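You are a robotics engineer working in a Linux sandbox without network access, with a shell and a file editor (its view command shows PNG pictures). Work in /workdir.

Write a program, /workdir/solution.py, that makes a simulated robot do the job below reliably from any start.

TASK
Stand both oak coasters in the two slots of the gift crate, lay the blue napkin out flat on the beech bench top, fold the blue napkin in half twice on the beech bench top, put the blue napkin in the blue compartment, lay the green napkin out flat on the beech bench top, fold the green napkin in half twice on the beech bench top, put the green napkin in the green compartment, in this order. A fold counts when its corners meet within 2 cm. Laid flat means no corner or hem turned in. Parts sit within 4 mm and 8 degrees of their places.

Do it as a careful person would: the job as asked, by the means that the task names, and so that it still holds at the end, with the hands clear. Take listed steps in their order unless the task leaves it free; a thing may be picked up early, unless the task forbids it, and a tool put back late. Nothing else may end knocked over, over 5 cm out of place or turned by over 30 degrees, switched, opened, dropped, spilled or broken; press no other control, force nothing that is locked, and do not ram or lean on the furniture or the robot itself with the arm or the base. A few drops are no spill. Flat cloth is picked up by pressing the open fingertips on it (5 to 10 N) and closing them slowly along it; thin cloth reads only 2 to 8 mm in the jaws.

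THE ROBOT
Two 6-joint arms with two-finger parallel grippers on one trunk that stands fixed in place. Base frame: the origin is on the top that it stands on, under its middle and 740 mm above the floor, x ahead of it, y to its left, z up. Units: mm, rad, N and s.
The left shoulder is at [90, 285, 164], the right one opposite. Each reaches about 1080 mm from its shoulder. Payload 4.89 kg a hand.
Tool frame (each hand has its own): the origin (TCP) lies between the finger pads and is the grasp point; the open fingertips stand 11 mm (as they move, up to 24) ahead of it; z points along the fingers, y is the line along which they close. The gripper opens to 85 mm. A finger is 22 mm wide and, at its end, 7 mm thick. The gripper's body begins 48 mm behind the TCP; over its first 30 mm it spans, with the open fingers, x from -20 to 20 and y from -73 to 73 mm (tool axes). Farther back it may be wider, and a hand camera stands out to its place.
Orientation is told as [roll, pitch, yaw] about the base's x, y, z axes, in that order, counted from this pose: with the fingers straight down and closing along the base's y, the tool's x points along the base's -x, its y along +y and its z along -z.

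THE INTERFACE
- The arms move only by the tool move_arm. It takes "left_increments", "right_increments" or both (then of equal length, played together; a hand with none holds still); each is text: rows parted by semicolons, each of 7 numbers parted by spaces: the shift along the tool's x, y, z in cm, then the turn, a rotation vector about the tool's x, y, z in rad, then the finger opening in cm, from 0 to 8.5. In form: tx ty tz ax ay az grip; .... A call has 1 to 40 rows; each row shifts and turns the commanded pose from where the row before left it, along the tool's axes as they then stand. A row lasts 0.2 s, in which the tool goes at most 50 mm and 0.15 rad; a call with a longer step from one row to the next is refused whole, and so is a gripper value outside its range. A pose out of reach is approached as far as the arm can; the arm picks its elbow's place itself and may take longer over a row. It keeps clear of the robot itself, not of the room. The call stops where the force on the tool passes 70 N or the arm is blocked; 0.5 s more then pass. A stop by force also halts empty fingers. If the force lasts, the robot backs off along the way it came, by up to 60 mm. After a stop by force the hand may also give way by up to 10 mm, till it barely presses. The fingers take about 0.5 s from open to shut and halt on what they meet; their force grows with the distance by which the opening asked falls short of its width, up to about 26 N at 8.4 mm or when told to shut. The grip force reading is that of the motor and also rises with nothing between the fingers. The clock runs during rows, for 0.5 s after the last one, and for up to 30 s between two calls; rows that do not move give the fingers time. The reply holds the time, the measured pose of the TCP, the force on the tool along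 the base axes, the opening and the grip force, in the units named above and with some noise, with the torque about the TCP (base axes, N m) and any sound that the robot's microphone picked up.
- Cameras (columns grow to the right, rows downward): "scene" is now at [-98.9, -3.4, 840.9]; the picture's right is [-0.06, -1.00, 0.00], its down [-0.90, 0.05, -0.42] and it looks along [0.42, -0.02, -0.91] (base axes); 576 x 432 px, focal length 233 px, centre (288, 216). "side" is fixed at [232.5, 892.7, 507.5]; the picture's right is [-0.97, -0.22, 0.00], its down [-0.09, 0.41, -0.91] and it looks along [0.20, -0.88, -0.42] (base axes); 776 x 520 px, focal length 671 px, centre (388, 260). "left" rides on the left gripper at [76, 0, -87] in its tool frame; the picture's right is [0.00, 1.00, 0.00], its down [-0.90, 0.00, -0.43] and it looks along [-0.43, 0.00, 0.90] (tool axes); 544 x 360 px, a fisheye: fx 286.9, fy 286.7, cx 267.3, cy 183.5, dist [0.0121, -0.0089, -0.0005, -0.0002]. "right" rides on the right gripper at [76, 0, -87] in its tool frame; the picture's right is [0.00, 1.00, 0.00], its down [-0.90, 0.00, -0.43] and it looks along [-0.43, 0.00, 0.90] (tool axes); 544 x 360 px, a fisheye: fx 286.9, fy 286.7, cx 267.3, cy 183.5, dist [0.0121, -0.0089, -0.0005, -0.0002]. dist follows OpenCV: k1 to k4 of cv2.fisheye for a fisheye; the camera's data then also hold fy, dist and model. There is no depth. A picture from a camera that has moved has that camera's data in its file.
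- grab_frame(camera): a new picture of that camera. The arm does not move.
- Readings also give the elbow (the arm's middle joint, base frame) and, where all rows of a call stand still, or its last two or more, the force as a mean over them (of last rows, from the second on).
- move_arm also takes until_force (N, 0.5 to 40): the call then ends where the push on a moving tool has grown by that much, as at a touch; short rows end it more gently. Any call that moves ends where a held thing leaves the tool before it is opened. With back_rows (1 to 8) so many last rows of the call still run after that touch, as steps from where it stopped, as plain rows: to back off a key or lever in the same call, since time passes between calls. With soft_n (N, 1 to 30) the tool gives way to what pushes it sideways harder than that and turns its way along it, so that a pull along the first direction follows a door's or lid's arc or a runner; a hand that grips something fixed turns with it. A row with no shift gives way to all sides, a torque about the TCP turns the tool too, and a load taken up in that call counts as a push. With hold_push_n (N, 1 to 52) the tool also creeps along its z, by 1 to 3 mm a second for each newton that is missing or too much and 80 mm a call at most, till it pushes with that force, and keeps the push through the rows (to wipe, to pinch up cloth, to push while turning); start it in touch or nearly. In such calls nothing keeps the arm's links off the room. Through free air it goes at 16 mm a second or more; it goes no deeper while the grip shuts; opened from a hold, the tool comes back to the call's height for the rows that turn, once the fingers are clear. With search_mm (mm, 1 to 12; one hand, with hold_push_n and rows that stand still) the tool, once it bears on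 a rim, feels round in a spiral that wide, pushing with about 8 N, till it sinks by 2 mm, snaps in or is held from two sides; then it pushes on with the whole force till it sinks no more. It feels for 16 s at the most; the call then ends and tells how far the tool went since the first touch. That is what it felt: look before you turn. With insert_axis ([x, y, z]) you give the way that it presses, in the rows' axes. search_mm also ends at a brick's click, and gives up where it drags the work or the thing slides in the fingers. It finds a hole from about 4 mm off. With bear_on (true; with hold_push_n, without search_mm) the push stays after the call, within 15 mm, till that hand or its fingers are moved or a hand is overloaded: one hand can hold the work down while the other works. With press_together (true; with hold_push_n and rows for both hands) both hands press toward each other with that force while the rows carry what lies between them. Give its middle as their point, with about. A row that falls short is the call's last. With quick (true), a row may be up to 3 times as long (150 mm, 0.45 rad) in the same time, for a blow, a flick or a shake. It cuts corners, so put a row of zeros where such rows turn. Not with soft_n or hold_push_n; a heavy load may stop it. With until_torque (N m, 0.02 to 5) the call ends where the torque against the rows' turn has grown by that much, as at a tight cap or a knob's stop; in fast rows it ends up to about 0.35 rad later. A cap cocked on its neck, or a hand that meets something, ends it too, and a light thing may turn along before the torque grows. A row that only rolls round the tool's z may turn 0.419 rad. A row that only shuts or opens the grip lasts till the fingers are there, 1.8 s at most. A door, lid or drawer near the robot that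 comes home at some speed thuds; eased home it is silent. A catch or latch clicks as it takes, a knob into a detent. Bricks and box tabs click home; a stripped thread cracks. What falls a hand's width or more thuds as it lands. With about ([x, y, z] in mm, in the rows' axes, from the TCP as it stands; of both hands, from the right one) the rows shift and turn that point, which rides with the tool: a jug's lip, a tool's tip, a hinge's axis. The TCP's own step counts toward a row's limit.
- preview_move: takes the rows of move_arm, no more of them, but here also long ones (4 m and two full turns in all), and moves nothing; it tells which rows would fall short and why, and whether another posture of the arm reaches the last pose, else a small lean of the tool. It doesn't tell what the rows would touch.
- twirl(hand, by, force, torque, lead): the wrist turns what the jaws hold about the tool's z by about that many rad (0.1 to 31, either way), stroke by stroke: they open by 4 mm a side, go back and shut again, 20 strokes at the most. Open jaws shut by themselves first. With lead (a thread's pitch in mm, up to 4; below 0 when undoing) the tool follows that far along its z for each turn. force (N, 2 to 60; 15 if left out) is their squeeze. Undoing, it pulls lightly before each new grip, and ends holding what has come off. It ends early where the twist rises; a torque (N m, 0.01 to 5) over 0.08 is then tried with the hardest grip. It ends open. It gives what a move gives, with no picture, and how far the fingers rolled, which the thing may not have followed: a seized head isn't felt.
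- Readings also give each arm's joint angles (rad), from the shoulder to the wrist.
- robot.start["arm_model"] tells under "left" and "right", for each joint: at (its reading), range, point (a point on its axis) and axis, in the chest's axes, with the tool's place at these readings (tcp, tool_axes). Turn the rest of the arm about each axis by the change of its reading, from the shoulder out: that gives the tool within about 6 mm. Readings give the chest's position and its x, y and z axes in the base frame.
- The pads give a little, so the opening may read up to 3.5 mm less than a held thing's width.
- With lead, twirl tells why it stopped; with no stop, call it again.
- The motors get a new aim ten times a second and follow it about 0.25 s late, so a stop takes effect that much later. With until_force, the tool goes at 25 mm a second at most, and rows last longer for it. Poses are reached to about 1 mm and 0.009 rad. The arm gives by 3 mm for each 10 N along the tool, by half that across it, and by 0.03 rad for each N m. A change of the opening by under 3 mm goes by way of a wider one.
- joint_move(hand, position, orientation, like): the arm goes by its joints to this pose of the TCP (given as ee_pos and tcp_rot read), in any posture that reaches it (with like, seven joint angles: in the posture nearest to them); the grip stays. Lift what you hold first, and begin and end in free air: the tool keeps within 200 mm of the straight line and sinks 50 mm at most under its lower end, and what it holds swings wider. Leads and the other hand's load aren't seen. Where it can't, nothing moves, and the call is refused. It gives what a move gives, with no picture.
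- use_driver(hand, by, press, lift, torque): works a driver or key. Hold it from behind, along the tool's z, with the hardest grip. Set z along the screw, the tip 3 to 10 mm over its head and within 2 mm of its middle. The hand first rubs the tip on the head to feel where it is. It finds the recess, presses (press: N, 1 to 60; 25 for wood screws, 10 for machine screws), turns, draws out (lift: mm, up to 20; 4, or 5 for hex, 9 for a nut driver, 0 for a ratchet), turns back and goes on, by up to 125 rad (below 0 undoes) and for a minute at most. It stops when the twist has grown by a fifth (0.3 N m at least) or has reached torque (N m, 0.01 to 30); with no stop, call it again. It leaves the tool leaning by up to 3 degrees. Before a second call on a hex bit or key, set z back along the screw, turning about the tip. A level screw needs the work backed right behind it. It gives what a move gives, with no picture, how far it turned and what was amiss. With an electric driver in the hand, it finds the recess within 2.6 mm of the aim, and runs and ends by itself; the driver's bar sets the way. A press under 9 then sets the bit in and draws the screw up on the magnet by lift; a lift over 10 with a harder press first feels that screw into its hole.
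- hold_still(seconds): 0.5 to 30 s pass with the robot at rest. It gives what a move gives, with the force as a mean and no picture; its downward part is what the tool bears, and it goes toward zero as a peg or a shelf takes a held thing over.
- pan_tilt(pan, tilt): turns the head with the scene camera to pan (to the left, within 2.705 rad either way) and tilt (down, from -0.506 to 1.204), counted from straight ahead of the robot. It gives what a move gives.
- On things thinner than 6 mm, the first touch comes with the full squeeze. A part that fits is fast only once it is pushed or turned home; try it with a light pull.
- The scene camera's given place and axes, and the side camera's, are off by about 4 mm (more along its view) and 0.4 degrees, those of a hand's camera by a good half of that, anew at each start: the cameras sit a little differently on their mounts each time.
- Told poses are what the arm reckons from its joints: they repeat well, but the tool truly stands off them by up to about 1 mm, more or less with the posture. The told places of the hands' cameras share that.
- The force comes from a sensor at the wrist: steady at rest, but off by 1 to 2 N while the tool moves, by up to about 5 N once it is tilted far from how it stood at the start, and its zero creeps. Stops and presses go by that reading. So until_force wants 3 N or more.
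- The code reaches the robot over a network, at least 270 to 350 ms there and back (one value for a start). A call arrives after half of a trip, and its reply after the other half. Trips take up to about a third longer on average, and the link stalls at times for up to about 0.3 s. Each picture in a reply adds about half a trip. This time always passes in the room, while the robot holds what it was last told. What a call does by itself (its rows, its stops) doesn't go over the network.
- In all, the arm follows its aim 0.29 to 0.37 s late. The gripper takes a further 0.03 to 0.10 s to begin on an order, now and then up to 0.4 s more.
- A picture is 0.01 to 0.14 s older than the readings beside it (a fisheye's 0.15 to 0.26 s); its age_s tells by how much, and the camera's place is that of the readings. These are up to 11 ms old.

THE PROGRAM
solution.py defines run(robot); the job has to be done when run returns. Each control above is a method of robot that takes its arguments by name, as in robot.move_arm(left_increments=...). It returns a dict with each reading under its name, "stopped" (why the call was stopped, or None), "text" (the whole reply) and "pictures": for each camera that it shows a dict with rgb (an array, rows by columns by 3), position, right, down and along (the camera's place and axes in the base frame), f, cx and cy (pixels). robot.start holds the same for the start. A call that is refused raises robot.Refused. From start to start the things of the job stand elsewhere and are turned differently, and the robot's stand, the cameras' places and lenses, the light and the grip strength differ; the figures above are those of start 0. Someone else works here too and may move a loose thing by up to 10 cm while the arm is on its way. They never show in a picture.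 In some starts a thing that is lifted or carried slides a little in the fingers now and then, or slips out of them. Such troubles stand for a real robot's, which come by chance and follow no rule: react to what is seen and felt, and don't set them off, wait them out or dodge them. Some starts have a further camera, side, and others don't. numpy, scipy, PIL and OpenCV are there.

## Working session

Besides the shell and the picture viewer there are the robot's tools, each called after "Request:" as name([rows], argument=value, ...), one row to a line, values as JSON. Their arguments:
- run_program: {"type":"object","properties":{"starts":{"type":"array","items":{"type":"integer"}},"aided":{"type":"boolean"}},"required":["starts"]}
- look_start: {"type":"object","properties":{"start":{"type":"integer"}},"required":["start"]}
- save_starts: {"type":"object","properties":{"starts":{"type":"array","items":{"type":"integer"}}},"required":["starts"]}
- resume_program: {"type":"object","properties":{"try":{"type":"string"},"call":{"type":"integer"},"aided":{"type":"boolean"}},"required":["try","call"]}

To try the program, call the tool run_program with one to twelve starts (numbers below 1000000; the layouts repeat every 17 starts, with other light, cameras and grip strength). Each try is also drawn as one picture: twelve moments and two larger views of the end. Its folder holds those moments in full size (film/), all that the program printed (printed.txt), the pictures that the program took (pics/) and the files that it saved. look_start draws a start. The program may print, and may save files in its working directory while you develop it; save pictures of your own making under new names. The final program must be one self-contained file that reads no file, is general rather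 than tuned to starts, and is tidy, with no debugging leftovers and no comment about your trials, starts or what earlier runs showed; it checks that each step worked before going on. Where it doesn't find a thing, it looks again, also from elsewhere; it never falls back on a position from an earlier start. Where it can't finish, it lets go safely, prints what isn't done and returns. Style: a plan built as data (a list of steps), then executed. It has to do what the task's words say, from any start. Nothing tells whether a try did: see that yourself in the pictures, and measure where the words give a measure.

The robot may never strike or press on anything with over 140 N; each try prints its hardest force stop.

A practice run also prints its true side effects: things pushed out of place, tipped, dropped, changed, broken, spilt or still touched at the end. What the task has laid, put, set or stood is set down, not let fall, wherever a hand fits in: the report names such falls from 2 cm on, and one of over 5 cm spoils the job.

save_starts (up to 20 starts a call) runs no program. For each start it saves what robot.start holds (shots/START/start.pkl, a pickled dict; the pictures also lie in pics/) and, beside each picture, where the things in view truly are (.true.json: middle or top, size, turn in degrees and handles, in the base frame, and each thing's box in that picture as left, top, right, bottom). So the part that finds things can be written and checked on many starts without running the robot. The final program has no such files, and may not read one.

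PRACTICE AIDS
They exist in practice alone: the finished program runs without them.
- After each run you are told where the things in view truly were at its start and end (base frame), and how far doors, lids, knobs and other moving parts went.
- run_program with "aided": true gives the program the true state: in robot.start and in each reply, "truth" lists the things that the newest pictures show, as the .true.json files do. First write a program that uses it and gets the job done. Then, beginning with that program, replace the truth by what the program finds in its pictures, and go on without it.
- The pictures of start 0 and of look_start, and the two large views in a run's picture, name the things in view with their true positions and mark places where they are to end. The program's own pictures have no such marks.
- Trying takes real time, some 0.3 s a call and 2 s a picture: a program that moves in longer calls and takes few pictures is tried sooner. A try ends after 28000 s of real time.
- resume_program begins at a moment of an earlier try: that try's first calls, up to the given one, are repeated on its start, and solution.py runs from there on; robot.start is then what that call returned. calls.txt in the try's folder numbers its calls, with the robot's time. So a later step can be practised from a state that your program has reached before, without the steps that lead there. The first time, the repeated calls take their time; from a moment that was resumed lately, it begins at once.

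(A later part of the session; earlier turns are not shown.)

```bash
cd /workdir; cat src/bench.py src/sight.py; cat exp/common.py exp/e42.py
```

```text
from motion import *  #src
from sight import *  #src
# ---------------------------------------------------------------- the bench

FLOOR_POINTS = grid(*[np.arange(-COMPARTMENT, COMPARTMENT + 1, 1.5)] * 2)


def hang_pose(holder, yaw=0.0):
    """Where a hand holds a napkin up for the other one."""
    return Pose([345.0, 160.0 * OUTWARD[holder], 540.0], turned(yaw), 0)


def lookout(taker):
    """From where a hand looks at the napkin that the other one holds up."""
    yaw = halfway(taker).yaw(taker)
    return Pose([*(hang_pose(OTHER[taker]).pos[:2] - 175 * heading(yaw)), 315], turned(yaw, -1.15), OPEN)


class Bench:
    """What the cameras have told of the bench and the crate."""

    def __init__(self, arms):
        self.arms = arms
        self.camera_error = np.zeros(3)  # of the left hand's camera, in its tool's axes
        self.camera_checked = False
        self.crate = self.crate_view = None
        self.obstacles = []  # low things that the fingers keep off, each a place and half its size
        self.bare_floors = {}
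        self.backdrops = {}

    def look(self, camera):
        view = View(self.arms.robot.grab_frame(camera=camera)["pictures"][camera])  #final
        view = snap(self.arms, camera)  #dev
        if camera == "left":
            view.pos -= self.arms.aim["left"].axes @ self.camera_error
        return view

    def search_crate(self):
        """The crate's rough place, as the head's camera sees it."""
        for pan in (None, 0.0, 0.5, -0.5):
            if pan is not None:
                self.arms.route({hand: parked(hand).but(grip=self.arms.aim[hand].grip) for hand in HANDS})
                self.arms.robot.pan_tilt(pan=pan, tilt=1.15)
            crate = spot_crate(self.look("scene"), Place([400, 0], 0), 400, degrees_within(180, 6))
            log("spot", crate.middle, crate.yaw, crate.score)  #dev
            if crate.score > 1.0:
                return crate
        raise Trouble("the crate is not to be seen")

    def look_at_crate(self, turn=0.0):
        """Finds the crate's exact place from above, with the left hand."""
        self.crate = self.crate or self.search_crate()
        for _ in range(4):
            guess, yaw = self.crate, self.crate.yaw + turn
            above = Pose([*(guess.middle + 15 * heading(yaw)), 200], turned(yaw), self.arms.aim["left"].grip)
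            aside = parked("right").but(by=[0, min(guess.middle[1], 0), 0])
            self.arms.route({"left": above, "right": aside})
            self.crate_view = self.look("left")
            rough = spot_crate(self.crate_view, guess, 130, degrees_within(30, 5))
            self.crate = measure_crate(self.crate_view, rough) if rough.score > 0.9 else self.search_crate()
            log("crate", self.crate.middle, "%.1f deg, scores %.2f %.2f" % (np.degrees(self.crate.yaw), rough.score, self.crate.score), "true", truth(self.arms, "plywood gift crate"))  #dev
            if rough.score > 0.9 and length(self.crate.middle - guess.middle) < 20:
                return self.crate
        raise Trouble("the crate could not be measured")

    def check_camera(self):
        """Finds how far the left hand's camera is off: its error turns with the hand, the crate does not."""
        from_behind, from_before = self.look_at_crate(-np.pi), self.look_at_crate()
        error = (from_before.middle - from_behind.middle) / 2
        log("camera error", error)  #dev
        if length(error) < 12:
            self.camera_error = self.arms.aim["left"].axes.T @ np.r_[error, 0]
            self.camera_checked = True

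    def note_backgrounds(self):
        """Takes the pictures against which a napkin shows up later: in its compartment and hanging in the air."""
        self.look_at_crate()
        self.bare_floors = {colour: self.floor_brightness(colour) for colour in COMPARTMENT_Y}
        for taker in HANDS:
            self.arms.route({OTHER[taker]: hang_pose(OTHER[taker]).but(grip=OPEN), taker: halfway(taker)},
                            {taker: lookout(taker)})
            self.backdrops[taker] = self.look(taker)
            self.arms.route({taker: halfway(taker)})
        self.arms.route({hand: parked(hand) for hand in HANDS})

    def crate_colour(self, xs, ys):
        """The colour of a part of the crate's top in the last look at it."""
        colours = self.crate_view.sample(log_colours(self.crate_view), self.crate.at(grid(xs, ys)), RIM_TOP)
        return np.median(colours, axis=(0, 1))

    def compartment(self, colour):
        return Place(self.crate.at([0, COMPARTMENT_Y[colour]]), self.crate.yaw)

    def floor_brightness(self, colour):
        points = self.compartment(colour).at(FLOOR_POINTS)
        return self.crate_view.sample(log_colours(self.crate_view)[..., 0], points, FLOOR_TOP + 4)

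    def contents(self, colour):
        """The outline of what lies in a compartment, by the change from its bare floor; None if nothing does."""
        change = cv2.GaussianBlur(self.floor_brightness(colour) - self.bare_floors[colour], (0, 0), 1.0)
        np.save("change_%s_%d" % (colour, NS[0]), change)  #dev
        mask = cv2.morphologyEx((np.abs(change) > 0.08).astype(np.uint8), cv2.MORPH_OPEN, np.ones((7, 7), np.uint8))
        found = [Outline(self.compartment(colour).at(FLOOR_POINTS[contour[:, 0, 1], contour[:, 0, 0]]))
                 for contour in contours_of(mask)]
        return max((outline for outline in found if outline.area > 2500), key=lambda o: o.area, default=None)

    def has_room(self, hand, point, yaw, opening):
        """Whether an upright hand reaches down to a point, clear of the crate's walls and of the coasters."""
        frame = Place(point, yaw)
        fingers = frame.at(grid([-13, 13], np.linspace(-1, 1, 5) * (opening / 2 + 9)))
        body = frame.at([(-100, 0), (-76, -25), (-76, 25), (-50, 0), *grid([-20, 20], [-73, -36, 0, 36, 73]).reshape(-1, 2)])
        within = any(np.abs(self.compartment(colour).local(fingers)).max() < COMPARTMENT - 5 for colour in COMPARTMENT_Y)
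        return (length(point - ARM_BASE[hand]) > 262 and 85 < point[0] < 660 and length(point) > 108
                and OUTWARD[hand] * point[1] > -25 - 0.8 * point[0] and abs(yaw - mid_yaw(hand, point)) < 2.9
                and (within or self.crate.clearance(fingers, CRATE) > 4)
                and self.crate.clearance(body, (52, 30)) > 0
                and all(place.clearance(fingers, half) > 0 for place, half in self.obstacles))
from geo import *  #src
# ---------------------------------------------------------------- seeing cloth

def log_colours(view):
    """Brightness, redness and blueness as logarithms, counted from those of the bench."""
    r, g, b = cv2.split(np.log(cv2.GaussianBlur(view.rgb.astype(np.float32), (0, 0), 0.6) + 4))
    colours = np.dstack([g, r - g, b - g])
    wood = colours[(r - b > 0.35) & (r - b < 1.0) & (r - g > 0.1) & (r - g < 0.36) & (g > np.percentile(g, 40))]
    return colours - np.median(wood if len(wood) > 500 else colours.reshape(-1, 3), axis=0)


def colour_mask(view, colour, zoom=1):
    """Where a picture, enlarged by zoom, shows blue or green."""
    smooth = cv2.GaussianBlur(view.rgb.astype(np.float32), (0, 0), 0.7)
    r, g, b = cv2.split(cv2.resize(smooth, None, fx=zoom, fy=zoom, interpolation=cv2.INTER_LINEAR))
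    if colour == "blue":
        mask = (b > 1.1 * r + 4) & (b > 1.03 * g + 2)
    else:
        mask = (g > r + 2) & (g > 1.12 * b + 3)
    return cv2.morphologyEx(mask.astype(np.uint8), cv2.MORPH_OPEN, np.ones((3, 3), np.uint8))


def contours_of(mask):
    contours, _ = cv2.findContours(mask, cv2.RETR_EXTERNAL, cv2.CHAIN_APPROX_NONE)
    return [contour for contour in contours if len(contour) > 40]


# A convex corner of an outline; doubt is near 0 for a crisp right angle.
Corner = namedtuple("Corner", "index tip inward doubt")


class Outline:
    """The edge of a cloth on the bench, counter-clockwise in steps of 2 mm."""

    def __init__(self, points):
        if cross(points, np.roll(points, -1, 0)).sum() < 0:
            points = points[::-1]
        for _ in range(2):
            points = (np.roll(points, 1, 0) + points + np.roll(points, -1, 0)) / 3
        ring = np.vstack([points, points[:1]])
        way = np.r_[0, np.cumsum(np.linalg.norm(np.diff(ring, axis=0), axis=1))]
        marks = np.arange(0, way[-1], 2.0)
        self.points = np.stack([np.interp(marks, way, ring[:, k]) for k in range(2)], 1)
        self.polygon = self.points.astype(np.float32)
        moments = cv2.moments(self.polygon)
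        self.area = moments["m00"]
        self.middle = np.array([moments["m10"], moments["m01"]]) / max(self.area, 1e-9)

    def stretch(self, first, last):
        count = len(self.points)
        return self.points[(first + np.arange((last - first) % count + 1)) % count]

    def depth(self, point):
        """How far a point lies inside (negative: outside)."""
        return cv2.pointPolygonTest(self.polygon, (float(point[0]), float(point[1])), True)

    def box(self):
        """The corners, counter-clockwise, of the smallest rectangle round it."""
        corners = cv2.boxPoints(cv2.minAreaRect(self.polygon)).astype(float)
        return corners if cross(corners[1] - corners[0], corners[2] - corners[1]) > 0 else corners[::-1]

    def quad(self):
        """The corners, counter-clockwise, where lines through its four sides meet."""
        corners = self.box()
        for _ in range(2):
            lines = []
            for a, b in sides(corners):
                along, off = (self.points - a) @ (b - a) / length(b - a) ** 2, cross(unit(b - a), self.points - a)
                side = (along > 0.14) & (along < 0.86) & (off < 35)
                if side.sum() < 8:
                    return self.box()
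                lines.append(fit_line(self.points[side])[:2])
            corners = np.array([meeting(*lines[k - 1], *lines[k]) for k in range(4)])
        return corners

    def dents(self, corners):
        """For each side of a quad, how far the cloth falls short of it at the worst, its corners included."""
        return np.array([max(-self.depth(point) for point in np.linspace(a, b, 15)) for a, b in sides(corners)])

    def corners(self):
        p = self.points
        back, on = np.roll(p, 9, 0) - p, np.roll(p, -9, 0) - p
        angles = np.arctan2(cross(on, back), (on * back).sum(1)) % (2 * np.pi)
        sharpest = angles <= ndimage.minimum_filter1d(angles, 17, mode="wrap")
        found = []
        for i in np.nonzero(sharpest & (angles < np.radians(145)))[0]:
            a, u, rough_a = fit_line(self.stretch(i - 16, i - 3)[::-1])
            b, v, rough_b = fit_line(self.stretch(i + 3, i + 16))
            if abs(cross(u, v)) > 0.2:
                meet = meeting(a, u, b, v)
                blunt = np.linalg.norm(self.stretch(i - 4, i + 4) - meet, axis=1).min()
                skew = abs(np.degrees(np.arccos(u @ v)) - 88)
                doubt = skew / 12 + (max(blunt - 2, 0) + 2 * (rough_a + rough_b)) / 2.5
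                found.append(Corner(i, meet if blunt < 6 else p[i], unit(u + v), doubt))
        return found

    def hems(self):
        """Stretches from corner to corner that may be a whole hem, each with the doubt that it is one."""
        corners, found = self.corners(), []
        for a in corners:
            for b in corners:
                span = length(b.tip - a.tip)
                if SIDE - 55 < span < SIDE + 13:
                    bow = np.abs(cross(unit(b.tip - a.tip), self.stretch(a.index, b.index) - a.tip)).max()
                    better, worse = sorted([a.doubt, b.doubt])
                    found.append((better + min(worse, 6) / 2 + bow / 8 + max(SIDE - 5 - span, 0) / 15, a.tip, b.tip))
        return found


def patches(view, mask, colour, z):
    """Outlines of the parts of a colour mask, at twice the picture's size, that lie at height z; teal is not blue."""
    blueness, found = log_colours(view)[..., 2], []
    for contour in contours_of(mask):
        filled = cv2.drawContours(np.zeros_like(mask), [contour], 0, 1, -1)[::2, ::2] > 0
        points = view.on_level((contour[:, 0] - 0.5) / 2, z)
        if filled.any() and np.abs(points).max() < 1200 and (colour != "blue" or np.median(blueness[filled]) > 0.41):
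            found.append(Outline(points))
    return [outline for outline in found if outline.area > 2500]


def silhouette(view, backdrop, colour):
    """Where a hanging napkin may be: its colour, or, as grazing light bleaches it, a change from the backdrop."""
    rows, columns = np.indices(view.rgb.shape[:2])
    source = backdrop.project(view.pos + 1500 * view.rays(np.stack([columns, rows], -1))).astype(np.float32)
    before = cv2.remap(backdrop.rgb, source, None, cv2.INTER_LINEAR, borderMode=cv2.BORDER_REPLICATE)
    before, now = (np.log(cv2.GaussianBlur(rgb.astype(np.float32), (0, 0), 0.7) + 12) for rgb in (before, view.rgb))
    coloured = colour_mask(view, colour) > 0
    now -= np.median((now - before)[~coloured & (before.max(-1) < np.log(250))], axis=0)
    near = np.ones((3, 3), np.uint8)
    change = np.maximum(cv2.erode(before, near) - now, now - cv2.dilate(before, near)).max(-1)
    changed = (change > 0.16) & (ndimage.distance_transform_edt(~coloured) < 45)
    mask = cv2.morphologyEx((changed | coloured).astype(np.uint8), cv2.MORPH_CLOSE, np.ones((5, 7), np.uint8))
    return cv2.dilate(mask, np.ones((3, 9), np.uint8))


def carve(shots):
    """The points that all silhouettes allow, counted from the hold and in axes that turn with the holding hand."""
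    span = np.arange(-135.0, 136.0, 3.0)
    cells = grid(span, span, -np.arange(90.0, 360.0, 3.0))
    points = cells.reshape(-1, 3)
    left = np.arange(len(points))
    for view, mask, hold, yaw in shots:
        pixels = np.round(view.project(hold + points[left] @ spin(yaw).T)).astype(int)
        pixels = np.clip(pixels, 0, np.array(mask.shape[::-1]) - 1)
        left = left[mask[pixels[:, 1], pixels[:, 0]] > 0]
    solid = np.zeros(len(points), bool)
    solid[left] = True
    labels, count = ndimage.label(solid.reshape(cells.shape[:3]), np.ones((3, 3, 3)))
    return points[labels.ravel() == 1 + np.bincount(labels.ravel())[1:].argmax()] if count else points[:0]


# ---------------------------------------------------------------- seeing the crate and the coasters

def mirrored(*boxes):
    """Boxes (x, y, length, width, weight) together with their mirror images in both axes."""
    return [(sx * x, sy * y, *rest) for x, y, *rest in boxes for sx in (1, -1) for sy in (1, -1)]


FLOOR_PATTERN = [box for colour, own in (("green", np.array([1, 0])), ("blue", np.array([0, 1]))) for box in (
    (0, COMPARTMENT_Y[colour], 150, 150, own / 150 ** 2), (0, COMPARTMENT_Y[colour], 220, 216, -own / 220 ** 2 / 2))]
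BLOCK_PATTERN = mirrored((65.5, SLOT_Y, 37, 11.7, 1 / 1200), (65.5, SLOT_Y, 47, 21.7, -1 / 2830),
                         (87, 110, 6, 160, -1 / 4800), (87, 110, 14, 160, 1 / 11200))
EDGE_PATTERN = [(-2.5, 0, 86, 10, 1.6 / 860), (-2.5, 0, 98, 22, -0.6 / 860)]  # its far chamfer is out of sight


def draw_pattern(boxes, half, cell):
    """The sum of weighted boxes as an array that is centred on the origin."""
    marks = [np.arange(-n, n + 1) * cell for n in np.ceil(half / cell)]
    pattern = 0.0
    for x, y, long, wide, weight in boxes:
        cover = [np.clip((size / 2 - np.abs(m - mid)) / cell + 0.5, 0, 1)
                 for m, mid, size in zip(marks, (x, y), (long, wide))]
        pattern = pattern + np.outer(*cover)[..., None] * np.atleast_1d(weight) * cell ** 2
    return pattern.astype(np.float32)


def peak(values, index):
    """The place of a maximum between samples."""
    if not 0 < index < len(values) - 1:
        return float(index)
    before, top, after = values[index - 1:index + 2]
    return index + 0.5 * (before - after) / min(before - 2 * top + after, -1e-9)


def match(view, image, boxes, z, guess, reach, turns, cell):
    """The place near a guess at which a pattern of boxes at height z fits an image best."""
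    half = np.max([(abs(x) + long / 2, abs(y) + wide / 2) for x, y, long, wide, _ in boxes], axis=0)
    pattern = draw_pattern(boxes, half, cell)
    steps = np.ceil(np.broadcast_to(reach, 2) / cell)
    points = grid(*[np.arange(-n, n + 1) * cell for n in np.ceil(half / cell) + steps])
    found = []
    for turn in turns:
        frame = Place(guess.middle, guess.yaw + turn)
        scores = cv2.matchTemplate(view.sample(image, frame.at(points), z), pattern, cv2.TM_CCORR)
        i, j = np.unravel_index(scores.argmax(), scores.shape)
        shift = (np.array([peak(scores[:, j], i), peak(scores[i], j)]) - steps) * cell
        found.append(Place(frame.at(shift), frame.yaw, float(scores[i, j])))
    scores = np.array([place.score for place in found])
    best = found[scores.argmax()]
    turn = np.interp(peak(scores, scores.argmax()), range(len(turns)), turns)
    return Place(best.middle, guess.yaw + turn, best.score)


def spot_crate(view, guess, reach, turns):
    """The crate's rough place, by the colours of its two compartments."""
    floors = np.dstack([colour_mask(view, colour) for colour in ("green", "blue")]).astype(np.float32)
    return match(view, floors, FLOOR_PATTERN, (RIM_TOP + FLOOR_TOP) / 2, guess, reach, turns, 5.0)


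def measure_crate(view, guess):
    """The crate's exact place, by the pale blocks at the ends of its slots and by its dark rim."""
    brightness = np.clip(log_colours(view)[..., 0], -0.9, 0.0)
    rough = match(view, brightness, BLOCK_PATTERN, RIM_TOP, guess, (25, 11), degrees_within(9, 1.5), 1.5)
    return match(view, brightness, BLOCK_PATTERN, RIM_TOP, rough, 3, degrees_within(1.2, 0.4), 0.5)


def find_edge(view, likeness, guess, reach, turns):
    """The top edge of an upright coaster, given how much each pixel looks like it."""
    rough = match(view, likeness, EDGE_PATTERN, COASTER_TOP, guess, reach, turns, 2.5)
    return match(view, likeness, EDGE_PATTERN, COASTER_TOP, rough, 6, degrees_within(6, 1.5), 0.8)
def run_no(): return int(os.getcwd().split("/")[-1].split("_")[0])
def true_open(arms):
    t = truth(arms, COLOUR[0]); return t[0][1] if t else 0
def setup(robot, resumed=False):
    arms = Arms(robot); bench = Bench(arms); moves = ClothMoves(bench); coasters = Coasters(bench)
    nap = Napkin(moves, "blue")
    if resumed:
        LAST[0] = robot.start
        c = things(robot.start, "plywood gift crate")[0]
        bench.crate = Place(c["centre"][:2], 0.0); nap.handled = True
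    def act(text, f, look=True):
        log("ACT", text, "napkin t", arms.reply["t"], "call", CALLS[0])
        try: f()
        except (Trouble, robot.Refused) as e:
            log("TROUBLE", e); let_go(arms, coasters, moves)
        nap.outline = None
        if look: nap.seen()
    return arms, bench, moves, nap, act
def true_corners(arms):
    return np.array(things(LAST[0], COLOUR[0])[0]["own_corners"], float)
def peek(arms, holder, tag):
    other = OTHER[holder]; s = OUTWARD[other]; p = arms.aim[holder].fingertips()
    arms.route({other: Pose([p[0] + 70, p[1] + 170 * s, 200], turned(-1.9 * s, -0.6), OPEN)})
    shot(arms, tag, [other])
    arms.route({other: parked(other)})
def gap_now(arms):
    t = things(LAST[0], COLOUR[0])
    if not t: return -1
    c = np.array(t[0]["own_corners"], float); return max(length(p - q) for p in c for q in c)
BASE = dict(shots=True, inset=16, hem_tip=0, side=20, splay=(0.12, 0.22), open2=36.0, flap=7.0, press2=6.0, ridge=2.0, lean2=0.3, hover=11.0, land=12.0, beyond=4.0, sweep=74.0,
            open3=60.0, press3=8.0, across=1, spot=[0, 0])
def order_corners(arms):
    c = true_corners(arms); m = c.mean(0)
    ORDER[0] = sorted(range(4), key=lambda i: (c[i, 0] > m[0], c[i, 1] > m[1]))
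def variant(st, colour="blue"):
    k = st % 12; g = int(colour == "green"); VAR.update(BASE)
    VAR.update([dict(inset=26), dict(hem_tip=40)][k % 2])
    VAR.update([dict(), dict(open2=32.0, flap=8.0), dict(open2=36.0, flap=19.0, sweep=85.0), dict(open2=40.0, flap=5.0, hover=0.0)][(k + 2 * g) % 4])
    VAR.update([dict(), dict(across=0), dict(open3=40.0, spot=[12, 12]), dict(open3=80.0), dict(across=0, open3=44.0, spot=[12, 12]), dict(spot=[8, 22])][(k // 2 + 3 * g) % 6])
def run(robot):
    st = start_no(); robot = Counting(robot)
    arms = Arms(robot); bench = Bench(arms); moves = ClothMoves(bench); coasters = Coasters(bench)
    def act(nap, text, f, look=True):
        log("ACT", text, "napkin t", arms.reply["t"], "call", CALLS[0]); ok = True
        try: f()
        except (Trouble, robot.Refused) as e:
            log("TROUBLE", e); let_go(arms, coasters, moves); ok = False
        nap.outline = None
        if look: nap.seen()
        return ok
    try:
        variant(st); bench.check_camera(); bench.note_backgrounds()
        for colour in ("blue", "green"):
            variant(st, colour)
            log("VAR", colour, {k: v for k, v in VAR.items() if v != BASE[k]})
            nap = Napkin(moves, colour); nap.seen(); t0 = arms.reply["t"]
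            while arms.reply["t"] < t0 + 150:
                act(nap, "lay", nap.open_up)
                if nap.is_flat(): log("DONE napkin"); break
            if true_open(arms) < 0.85: break
            order_corners(arms); tell(arms, "flat")
            act(nap, "fold", nap.fold_once); tell(arms, "halved")
            if not 0.42 < true_open(arms) < 0.58: break
            if act(nap, "fold again", nap.fold_again):
                tell(arms, "turned")
                act(nap, "iron", nap.iron); tell(arms, "quartered")
            if not 0.18 < true_open(arms) < 0.36: break
            ok = act(nap, "put", nap.stow, False); nap.is_stowed(); tell(arms, "stowed")
            if not ok: break
    except Exception: log("CRASH", traceback.format_exc()[-900:]); print("crash")
```

```bash
cd /workdir; cat tools/crop.py tools/rel.py; python3 tools/rel.py 042 halved,turned,quartered v | head -70; ls runs/042_start85/snaps/*.png | sed 's/.*\///' | tr '\n' ' '
```

```text
import sys,glob,os
from PIL import Image, ImageDraw
# crop.py cols scale x0,y0,x1,y1 run_start:pattern ...
cols,sc=int(sys.argv[1]),float(sys.argv[2]); box=[int(a) for a in sys.argv[3].split(',')]
ims=[]
for a in sys.argv[4:]:
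    r,p=a.split(':'); n,s=r.split('_')
    for f in sorted(glob.glob('/workdir/runs/%s_start%s/snaps/*%s*.png'%(n,s,p))):
        i=Image.open(f).convert('RGB').crop(box); i=i.resize((int(i.width*sc),int(i.height*sc)),Image.LANCZOS)
        ImageDraw.Draw(i).text((3,3),f.split('/')[3].split('start')[1]+' '+os.path.basename(f)[:-4],fill=(255,0,255)); ims.append(i)
w,h=ims[0].size
W=Image.new('RGB',(w*cols,h*((len(ims)+cols-1)//cols)))
for k,i in enumerate(ims): W.paste(i,((k%cols)*w,(k//cols)*h))
W.save('/workdir/view/a.png')
import sys,re,glob,numpy as np
# rel.py run tag,tag,...: corners NB,NT,FT relative to FB, for each napkin
tags=sys.argv[2].split(',')
for d in sorted(glob.glob('/workdir/runs/%s_*'%sys.argv[1]),key=lambda d:int(d.split('start')[1])):
    line=''
    for l in open(d+'/log.txt'):
        if l.startswith('VAR'):
            if '|' in line: print(line)
            line=d.split('start')[1]+l[4]+' '+(re.sub(r"[{}' ]|\.0|'inset': \d+|'hem_tip': \d+",'',l[l.index('{'):].strip()) if len(sys.argv)>3 else '')
        m=re.match(r'T ([a-z ]+) (\[\[.*\]\]) gap (\d+) open (\S+) (\S+)',l)
        if l.startswith('TROUBLE') and '|' in line: line+=' !'+l[8:30].strip()
        if m and m[1] in tags:
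            c=np.array(eval(m[2])); f=lambda v:','.join(str(int(x)) for x in v)
            if m[1] in('halved','gripped','raised'): line+=' |%s N %s F %s'%(m[1][:4],f(c[1]-c[0]),f(c[3]-c[2]))+(' o%s/%s'%(m[4],m[5]) if m[1]!='halved' else '')
            else: line+=' |%s %s %s %s g%s'%(m[1][:4],f(c[0]-c[2]),f(c[1]-c[2]),f(c[3]-c[2]),m[3])
    if '|' in line: print(line)
84b inset:26 |halv N -7,7,2 F 1,24,-9 |turn -86,-18,-4 13,19,-1 0,24,-9 g106 |quar -5,8,12 15,13,0 0,22,-3 g24
84g inset:26,flap:19,sweep:85,open3:80 |halv N -2,-4,0 F -29,-24,21 |turn -107,0,12 -68,10,14 -19,-7,23 g108 |quar -38,-7,13 0,4,26 -3,4,5 g42
85b hem_tip:40,open2:32,flap:8 |halv N -4,0,0 F -1,3,2 |turn -6,-7,16 11,-1,1 0,2,1 g23 |quar -2,-6,15 11,-1,0 -1,3,1 g20
85g hem_tip:40,open2:40,flap:5,hover:0,open3:80 |halv N 6,1,3 F -1,-1,1 |turn -46,-12,13 -20,-9,26 2,-1,0 g51 |quar 8,-8,10 6,-6,7 2,0,0 g15
86b inset:26,flap:19,sweep:85,across:0 |halv N 10,22,0 F 11,3,0 |turn -59,-32,15 5,5,0 13,2,1 g81 |quar 11,-17,8 14,4,0 13,-1,0 g23
86g inset:26,open3:44,across:0,spot:[12,12] |halv N -1,-3,0 F -50,-33,9 |turn -20,-14,33 -7,-1,12 -48,-38,3 g61 |quar -2,0,28 -1,-1,13 -46,-32,6 g59
88b inset:26,open3:40,spot:[12,12] |halv N -5,3,1 F 0,4,1 |turn -7,-3,9 0,0,10 0,3,2 g12 |quar 0,-5,14 0,-1,9 0,1,1 g15
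90b inset:26,flap:19,sweep:85,open3:80 |halv N -18,-25,-3 F -26,6,0 |turn -33,-15,18 -47,-18,11 -22,4,0 g52 |quar -10,-5,5 -10,-21,9 -21,5,0 g30
90g inset:26 |halv N 1,7,0 F 45,50,0 |turn -81,-47,4 34,44,11 47,60,4 g167 |quar -44,-72,7 43,44,3 48,60,1 g161
91b hem_tip:40,open2:40,flap:5,hover:0,open3:80 |halv N -11,5,0 F -10,33,0 |turn -48,10,5 -37,24,16 -10,33,0 g49 |quar -17,18,16 -1,26,26 -7,35,0 g37
92b inset:26,open3:44,across:0,spot:[12,12] |halv N -13,-3,1 F -14,32,0 |turn -96,-22,5 -3,19,0 -14,31,0 g102 |quar -23,27,12 3,25,0 -13,32,0 g37
92g inset:26,flap:19,sweep:85,across:0 |halv N -1,-4,0 F 0,-1,14 |turn -77,-6,4 -69,-4,4 1,-4,18 g79 |quar -14,-4,19 6,-1,11 6,0,5 g25
93b hem_tip:40,open2:32,flap:8,open3:44,across:0,spot:[12,12] |halv N 21,-2,15 F 8,37,0 |turn -78,-20,35 -3,11,25 23,35,-4 g121 |quar 16,12,31 11,9,28 15,37,-6 g45
93g hem_tip:40,open2:40,flap:5,hover:0,across:0 |halv N 4,-3,10 F -2,3,0 |turn -53,-32,24 -36,-3,21 -3,3,0 g66 |quar 0,-13,31 1,-6,1 -1,2,0 g34
94b inset:26,flap:19,sweep:85,spot:[8,22] |halv N 10,-4,13 F -1,-1,4 |turn -82,-9,4 -50,-13,19 0,-1,3 g83 |quar -26,-3,25 -20,-6,6 1,-2,2 g36
94g inset:26,open3:40,spot:[12,12] |halv N 3,2,0 F -25,-18,23 |turn -55,11,11 -43,14,10 -28,-8,21 g57 |quar -36,0,26 -32,10,21 -22,-3,21 g44
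95b hem_tip:40,open2:40,flap:5,hover:0,spot:[8,22] |halv N -10,2,0 F 32,50,0 |turn -36,54,15 -14,59,8 33,61,-2 g71 |quar -4,51,12 21,53,13 32,61,1 g69
95g hem_tip:40,open2:32,flap:8,open3:40,spot:[12,12] |halv N -2,-3,0 F -1,-5,7 |turn -1,-17,29 8,-8,3 -1,-4,3 g34 |quar 5,-7,10 8,-8,3 0,-3,3 g13
001_searchcrate_scene.png 002_lookatcrate_left.png 003_lookatcrate_left.png 004_lookatcrate_left.png 005_notebackgrounds_left.png 006_notebackgrounds_right.png 007_lookat_right.png 008_lookat_right.png 009_scan_left.png 010_scan_left.png 011_scan_left.png 012_scan_left.png 013_scan_left.png 014_scan_left.png 015_lookat_left.png 016_lookat_left.png 017_lookat_left.png 018_lookat_left.png 019_lookat_left.png 020_lookat_left.png 021_lookat_left.png 022_gripped_left.png 023_raised_left.png 024_landed_left.png 025_opened_left.png 026_lookat_left.png 027_lookat_left.png 028_lookat_left.png 029_lookat_left.png 030_regripped_right.png 031_lifted_right.png 032_carried_right.png 033_lowered_right.png 034_lookatcrate_left.png 035_lookat_left.png 036_scan_right.png 037_scan_right.png 038_scan_right.png 039_scan_right.png 040_scan_right.png 041_scan_right.png 042_lookat_left.png 043_lookat_left.png 044_lookat_left.png 045_lookat_left.png 046_lookat_left.png 047_lookat_left.png 048_lookat_left.png 049_gripped_left.png 050_raised_left.png 051_landed_left.png 052_opened_left.png 053_lookat_left.png 054_lookat_left.png 055_lookat_left.png 056_lookat_left.png 057_regripped_left.png 058_lifted_left.png 059_carried_left.png 060_lowered_left.png 061_lookatcrate_left.png 
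```

```bash
cd /workdir; python3 tools/crop.py 3 1.0 0,0,544,360 042_85:04[89]_ 042_85:05[0-9]_ 042_85:06[01]_
```

```text
(no output)
```

View /workdir/view/a.png

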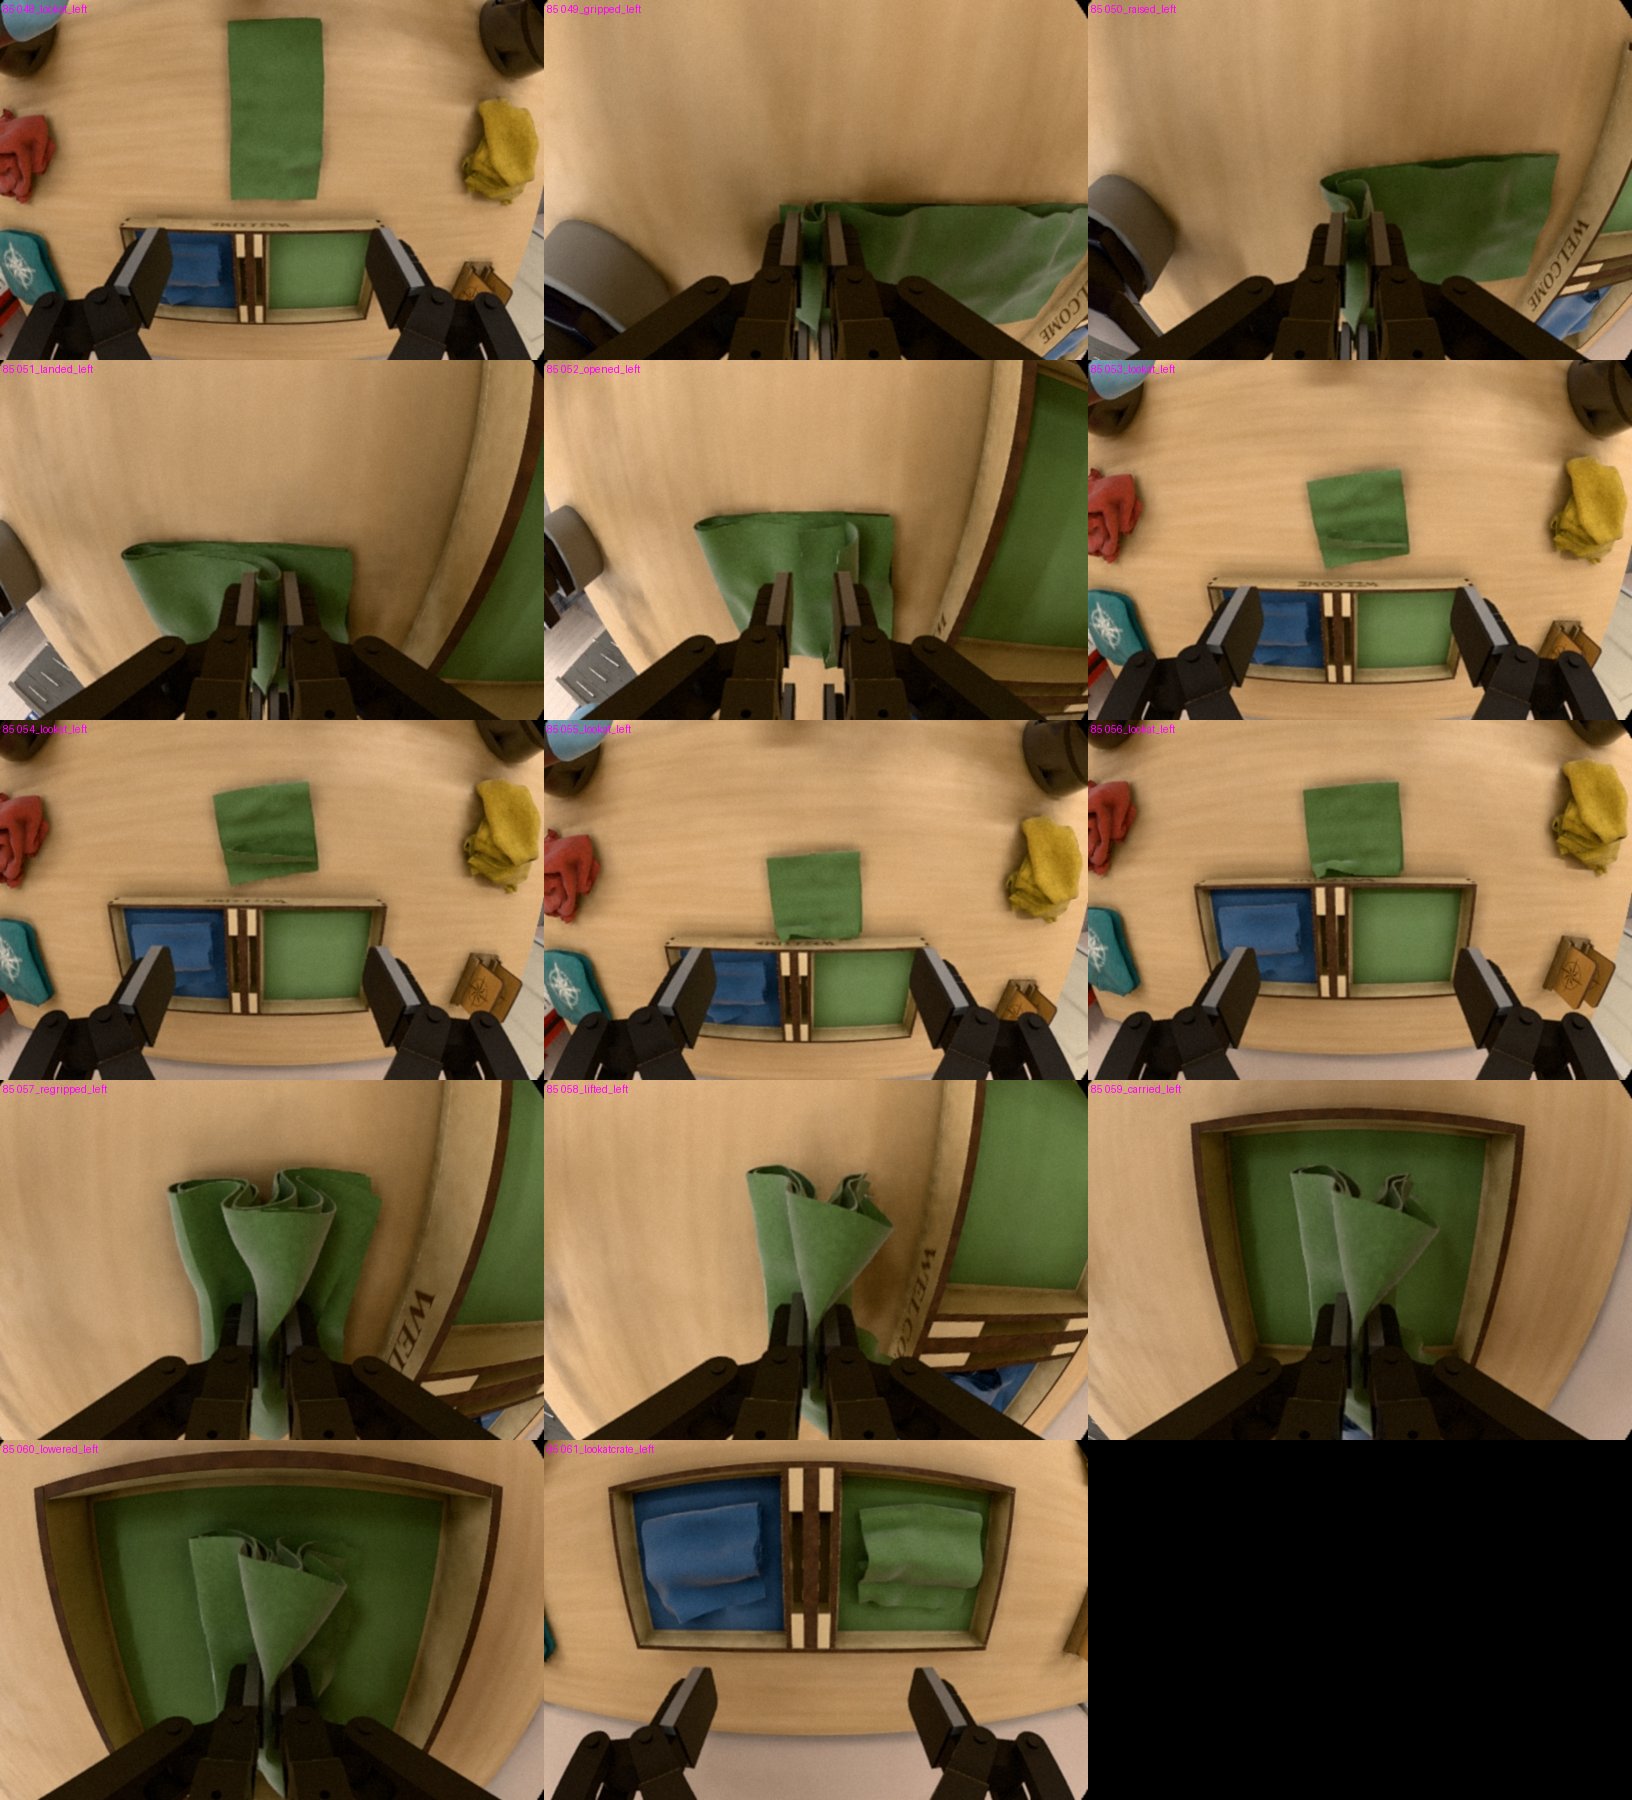

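```bash
cd /workdir; grep -n "def stow" -A26 src_old/napkin_041.py; grep -n "def pinch" -A18 src_old/napkin_041.py | head -24; ls exp; grep -n "ACT put" runs/042_start{85,88,95}/log.txt; cat tools/build.py
```

```text
541:    def stow(self):
542-        """Takes the folded napkin by the middle of its last fold and lays it into its compartment."""
543-        arms, hand, home, bite = self.arms, self.side, self.bench.compartment(self.colour), VAR["bite"]
544-        right, left, _, _ = facing(self.take_in_hand().quad(), heading(0))
545-        inward, way, opening = left_of(unit(left - right)), heading(home.yaw), bite + 12
546-        yaw = -OUTWARD[hand] * np.pi / 2
547-        grip = Grip((left + right) / 2 + (bite - opening / 2) * inward + VAR["toward"] * unit(left - right), inward, bearing(-inward) + yaw)
548-        end = Grip(home.at([64 - bite, VAR["toward"]]), way, home.yaw + yaw)
549-        arms.route({OTHER[hand]: parked(OTHER[hand])})
550-        self.pinch({hand: grip}, opening=opening, press=VAR["press3"], level=-1.0, clear=25.0, slide=1.0, lean=VAR["scoop"])
551-        tell(arms, "regripped", [hand])  #dev
552-        arms.move(*[{hand: fingers_at(grip, inward * (opening / 2 + back), height, 0, -inward * VAR["scoop"] * share)}
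553-                    for back, height, share in ((3, 22, 1), (25, 70, 0.5), (60, 125, 0))], step=12)
554-        tell(arms, "carried", [hand])  #dev
555-        self.moves.drape({hand: end}, VAR["into"], FLOOR_TOP + 4, 0.2)
556-
557-    def is_stowed(self):
558-        """Whether it lies in its compartment, still as small as a napkin that is folded twice."""
559-        self.bench.look_at_crate()
560-        self.outline, contents = None, self.bench.contents(self.colour)
561-        if contents: say(self.arms, "contents area %.0f box %s at %s" % (contents.area, side_lengths(contents.box()).round(), self.bench.compartment(self.colour).local(contents.middle).round()), COLOUR[0], [])  #dev
562-        return contents is not None and contents.area > 6000 and side_lengths(contents.box()).max() < 175
47:    def pinch(self, grips, opening=40.0, press=7.0, level=0.0, clear=14.0, slide=0.0, lean=0.0):
48-        """Presses the open fingertips on the cloth and shuts them; with slide 1, the inner one keeps its place."""
49-        arms = self.arms
50-
51-        def at(height, gap=opening):
52-            return {hand: fingers_at(grip, grip.inward * slide * (opening - gap) / 2, height, gap, -grip.inward * lean)
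53-                    for hand, grip in grips.items()}
54-
55-        arms.route(at(125), at(level + 4 + clear))
56-        arms.move(at(level + 4), step=5, until_force=8)
57-        short = max(arms.aim[hand].pos[2] - pose.pos[2] for hand, pose in at(level + 4).items())
58-        gaps = [opening] * 7 + list(np.linspace(opening, 0, 9)) + [0, 0]
59-        self.press_through([at(level + 4 + short, gap) for gap in gaps], press)
60-        say(arms, "pinched", COLOUR[0], grips)  #dev
61-        arms.holding = {hand: CLOTH_HOLD for hand in grips if arms.opening(hand) > CLOTH_HOLD}
62-        return len(arms.holding) == len(grips)
63-
64-    def unpinch(self, grips, opening=44.0, slide=0.0, level=0.0, lean=0.0):
65-        """Presses the fingertips down and opens them, which draws the cloth between them flat."""
--
360:    def pinch(self, grips, **options):
361-        """Pinches with each hand, or else smooths the pleats out again."""
362-        if not self.moves.pinch(grips, **options):
363-            self.misses += [grip.point for grip in grips.values()]
common.py
e18.py
e19.py
e21.py
e22.py
e26.py
e27.py
e29.py
e38.py
e40.py
e41.py
e42.py
runs/042_start85/log.txt:47:ACT put napkin t 290.7 call 112
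runs/042_start85/log.txt:98:ACT put napkin t 573.7 call 224
runs/042_start88/log.txt:47:ACT put napkin t 288.0 call 112
runs/042_start95/log.txt:47:ACT put napkin t 282.6 call 111
runs/042_start95/log.txt:101:ACT put napkin t 601.5 call 227
import sys,re
# build.py [final] [devrun file]: concatenates src into solution.py
final='final' in sys.argv
extra=[a for a in sys.argv[1:] if a.endswith('.py')]
def source(p): return open('/workdir/exp/common.py').read()+open(extra[0]).read() if p=='devrun' and extra else open('/workdir/src/%s.py'%p).read()
parts=['geo']+([] if final else ['dev'])+['motion','sight','bench','coasters','napkin','plan']
out=[]
for p in parts+([] if final else ['devrun']):
    lines=[]
    for l in source(p).rstrip('\n').split('\n'):
        if l.endswith('#src') or l.endswith('#dev' if final else '#final'): continue
        lines.append(re.sub(r'\s+#final$','',l))
    out.append('\n'.join(lines))
open('/workdir/solution.py','w').write('\n\n\n'.join(out)+'\n')
compile(open('/workdir/solution.py').read(),'solution.py','exec')
print('built',sum(o.count('\n')+3 for o in out),'lines')
```

```bash
cd /workdir; sed -n 1,14p exp/e41.py | cut -c1-260; grep -h -E "^(VAR|T (quartered|regripped|carried|stowed))" runs/041_*/log.txt | cut -c1-150 | head -50; ls runs/041_*/snaps/*regripped*png
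```

```text
BASE = dict(shots=True, inset=16, hem_tip=0, ear_lean=0.0, offset=0.0, side=20, splay=(0.12, 0.22), open2=40.0, flap=12.0, press2=6.0,
            path=[(-62, 208), (10, 180), (100, 125), (135, 85), (120, 72)], land=[(45, 68), (15, 45), (-6, 26), (0, 13)],
            bite=30.0, toward=0.0, press3=5.0, scoop=0.12, into=[(-165, 150, 0), (-160, 100, 0), (-70, 85, 0), (-35, 45, 0.5), (-15, 18, 1)])
def order_corners(arms):
    c = true_corners(arms); m = c.mean(0)
    ORDER[0] = sorted(range(4), key=lambda i: (c[i, 0] > m[0], c[i, 1] > m[1]))
def variant(st):
    k = st % 12; VAR.update(BASE)
    VAR.update([dict(), dict(offset=8.0, side=16), dict(open2=52.0)][k % 3])
    VAR.update([dict(), dict(bite=38.0, scoop=0.1), dict(bite=24.0, scoop=0.2), dict(bite=32.0, scoop=0.05, toward=15.0)][k % 4])
    if k >= 6: VAR.update([dict(), dict(hem_tip=40), dict(inset=30), dict(hem_tip=40, ear_lean=0.04), dict(ear_lean=0.04), dict(hem_tip=28)][k - 6])
    return ["blue"] if k < 6 else ["green"]
def run(robot):
    st = start_no(); robot = Counting(robot)
VAR blue {}
T quartered [[213,41,2],[201,48,2],[142,14,1],[173,52,1]] gap 76 open 84.0 83.6
T regripped [[194,38,2],[184,43,2],[127,2,1],[157,47,1]] gap 76 open 84.0 8.8
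T carried [[182,23,1],[178,33,22],[148,-17,2],[226,37,10]] gap 95 open 84.0 8.4
T stowed [[332,-152,28],[410,-78,7],[384,-208,28],[393,-83,7]] gap 134 open 84.0 82.9
VAR blue {'offset': 8.0, 'side': 16, 'bite': 38.0, 'scoop': 0.1}
T quartered [[183,54,9],[184,46,2],[146,45,1],[163,61,1]] gap 39 open 83.5 83.2
T regripped [[160,50,7],[155,45,3],[118,39,1],[134,54,1]] gap 44 open 83.5 1.9
T carried [[178,36,25],[169,36,30],[163,21,1],[185,43,5]] gap 33 open 83.5 1.9
T stowed [[399,-35,11],[406,-33,13],[392,-54,34],[392,-28,24]] gap 33 open 83.5 82.9
VAR blue {'open2': 52.0, 'bite': 24.0, 'scoop': 0.2}
T quartered [[252,16,3],[233,27,3],[143,14,4],[190,60,4]] gap 109 open 85.2 83.1
T regripped [[237,18,3],[218,27,4],[129,10,4],[174,59,3]] gap 108 open 85.2 8.7
T carried [[215,11,29],[219,35,28],[156,14,5],[231,46,11]] gap 82 open 85.2 8.7
T stowed [[359,-173,20],[419,-85,8],[341,-140,1],[398,-86,11]] gap 107 open 85.2 83.1
VAR blue {'bite': 32.0, 'toward': 15.0, 'scoop': 0.05}
T quartered [[203,27,2],[176,39,4],[149,20,3],[180,50,1]] gap 54 open 84.0 83.5
T regripped [[197,30,2],[175,43,3],[143,24,2],[176,54,1]] gap 54 open 84.0 7.7
T carried [[210,30,1],[224,57,35],[171,32,6],[235,46,11]] gap 66 open 84.0 6.7
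T stowed [[353,-101,7],[418,-57,11],[334,-148,1],[400,-50,18]] gap 124 open 84.0 83.2
VAR blue {'offset': 8.0, 'side': 16}
T quartered [[350,67,56],[390,112,22],[267,37,6],[297,137,1]] gap 145 open 83.7 83.7
T regripped [[352,62,41],[403,113,12],[266,37,5],[298,137,1]] gap 157 open 83.7 6.5
T carried [[307,71,9],[331,148,94],[265,37,6],[291,137,1]] gap 156 open 83.7 1.9
T stowed [[409,-226,62],[455,-198,8],[306,-209,4],[351,-119,18]] gap 149 open 83.7 82.8
VAR blue {'open2': 52.0, 'bite': 38.0, 'scoop': 0.1}
T quartered [[247,8,2],[184,52,4],[136,18,1],[180,64,1]] gap 111 open 84.8 85.1
T regripped [[232,11,2],[185,52,2],[122,25,1],[168,71,1]] gap 111 open 84.8 3.3
T carried [[197,22,86],[188,40,33],[143,14,1],[181,58,1]] gap 101 open 84.8 2.3
T stowed [[416,-86,7],[410,-80,10],[441,-110,13],[392,-66,32]] gap 69 open 84.8 85.1
VAR green {'bite': 24.0, 'scoop': 0.2}
T quartered [[162,44,14],[171,51,4],[144,23,6],[159,54,1]] gap 39 open 83.7 83.7
T regripped [[152,45,14],[162,52,5],[134,24,6],[150,55,1]] gap 40 open 1.6 83.7
T carried [[173,35,10],[183,46,11],[160,12,6],[204,49,8]] gap 58 open 1.6 83.7
T stowed [[344,-17,30],[410,42,8],[347,-27,19],[400,43,7]] gap 94 open 40.0 83.7
VAR green {'hem_tip': 40, 'offset': 8.0, 'side': 16, 'bite': 32.0, 'toward': 15.0, 'scoop': 0.05}
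T quartered [[179,54,2],[167,58,2],[142,30,1],[167,61,1]] gap 44 open 83.2 83.5
T regripped [[169,53,2],[161,58,2],[131,28,1],[156,60,1]] gap 45 open 5.6 83.5
T carried [[175,66,34],[157,83,55],[164,51,1],[198,71,16]] gap 63 open 3.2 83.5
T stowed [[413,201,9],[418,209,10],[392,187,30],[401,208,7]] gap 39 open 40.0 83.5
VAR green {'inset': 30, 'open2': 52.0}
T quartered [[178,60,2],[176,62,4],[150,57,1],[162,66,1]] gap 28 open 84.5 84.5
T regripped [[164,63,4],[171,67,6],[136,62,1],[148,71,1]] gap 36 open 6.0 84.5
T carried [[172,48,2],[182,64,27],[171,56,1],[183,60,1]] gap 31 open 2.0 84.5
T stowed [[392,26,33],[413,49,13],[392,41,28],[392,43,25]] gap 37 open 40.0 84.5
VAR green {'hem_tip': 40, 'ear_lean': 0.04, 'bite': 38.0, 'scoop': 0.1}
T quartered [[169,60,2],[156,63,2],[142,35,1],[162,64,1]] gap 37 open 83.2 83.2
T regripped [[155,62,2],[149,63,2],[123,36,1],[144,66,1]] gap 41 open 7.5 83.2
T carried [[176,57,38],[175,61,35],[178,38,4],[217,39,7]] gap 55 open 2.5 83.2
T stowed [[415,44,8],[412,48,9],[392,27,28],[392,45,16]] gap 35 open 40.5 83.2
runs/041_start72/snaps/027_regripped_right.png
runs/041_start73/snaps/027_regripped_right.png
runs/041_start74/snaps/029_regripped_right.png
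runs/041_start75/snaps/031_regripped_right.png
runs/041_start76/snaps/028_regripped_right.png
runs/041_start77/snaps/028_regripped_right.png
runs/041_start78/snaps/033_regripped_left.png
runs/041_start79/snaps/026_regripped_left.png
runs/041_start80/snaps/026_regripped_left.png
runs/041_start81/snaps/027_regripped_left.png
runs/041_start82/snaps/027_regripped_left.png
runs/041_start83/snaps/034_regripped_left.png
```

```bash
cd /workdir; python3 tools/crop.py 4 1.3 120,90,420,360 041_72:regripped 041_72:carried 041_73:regripped 041_73:carried 041_79:regripped 041_79:carried 041_80:regripped 041_80:carried 041_81:regripped 041_81:carried 041_83:regripped 041_83:carried
```

```text
(no output)
```

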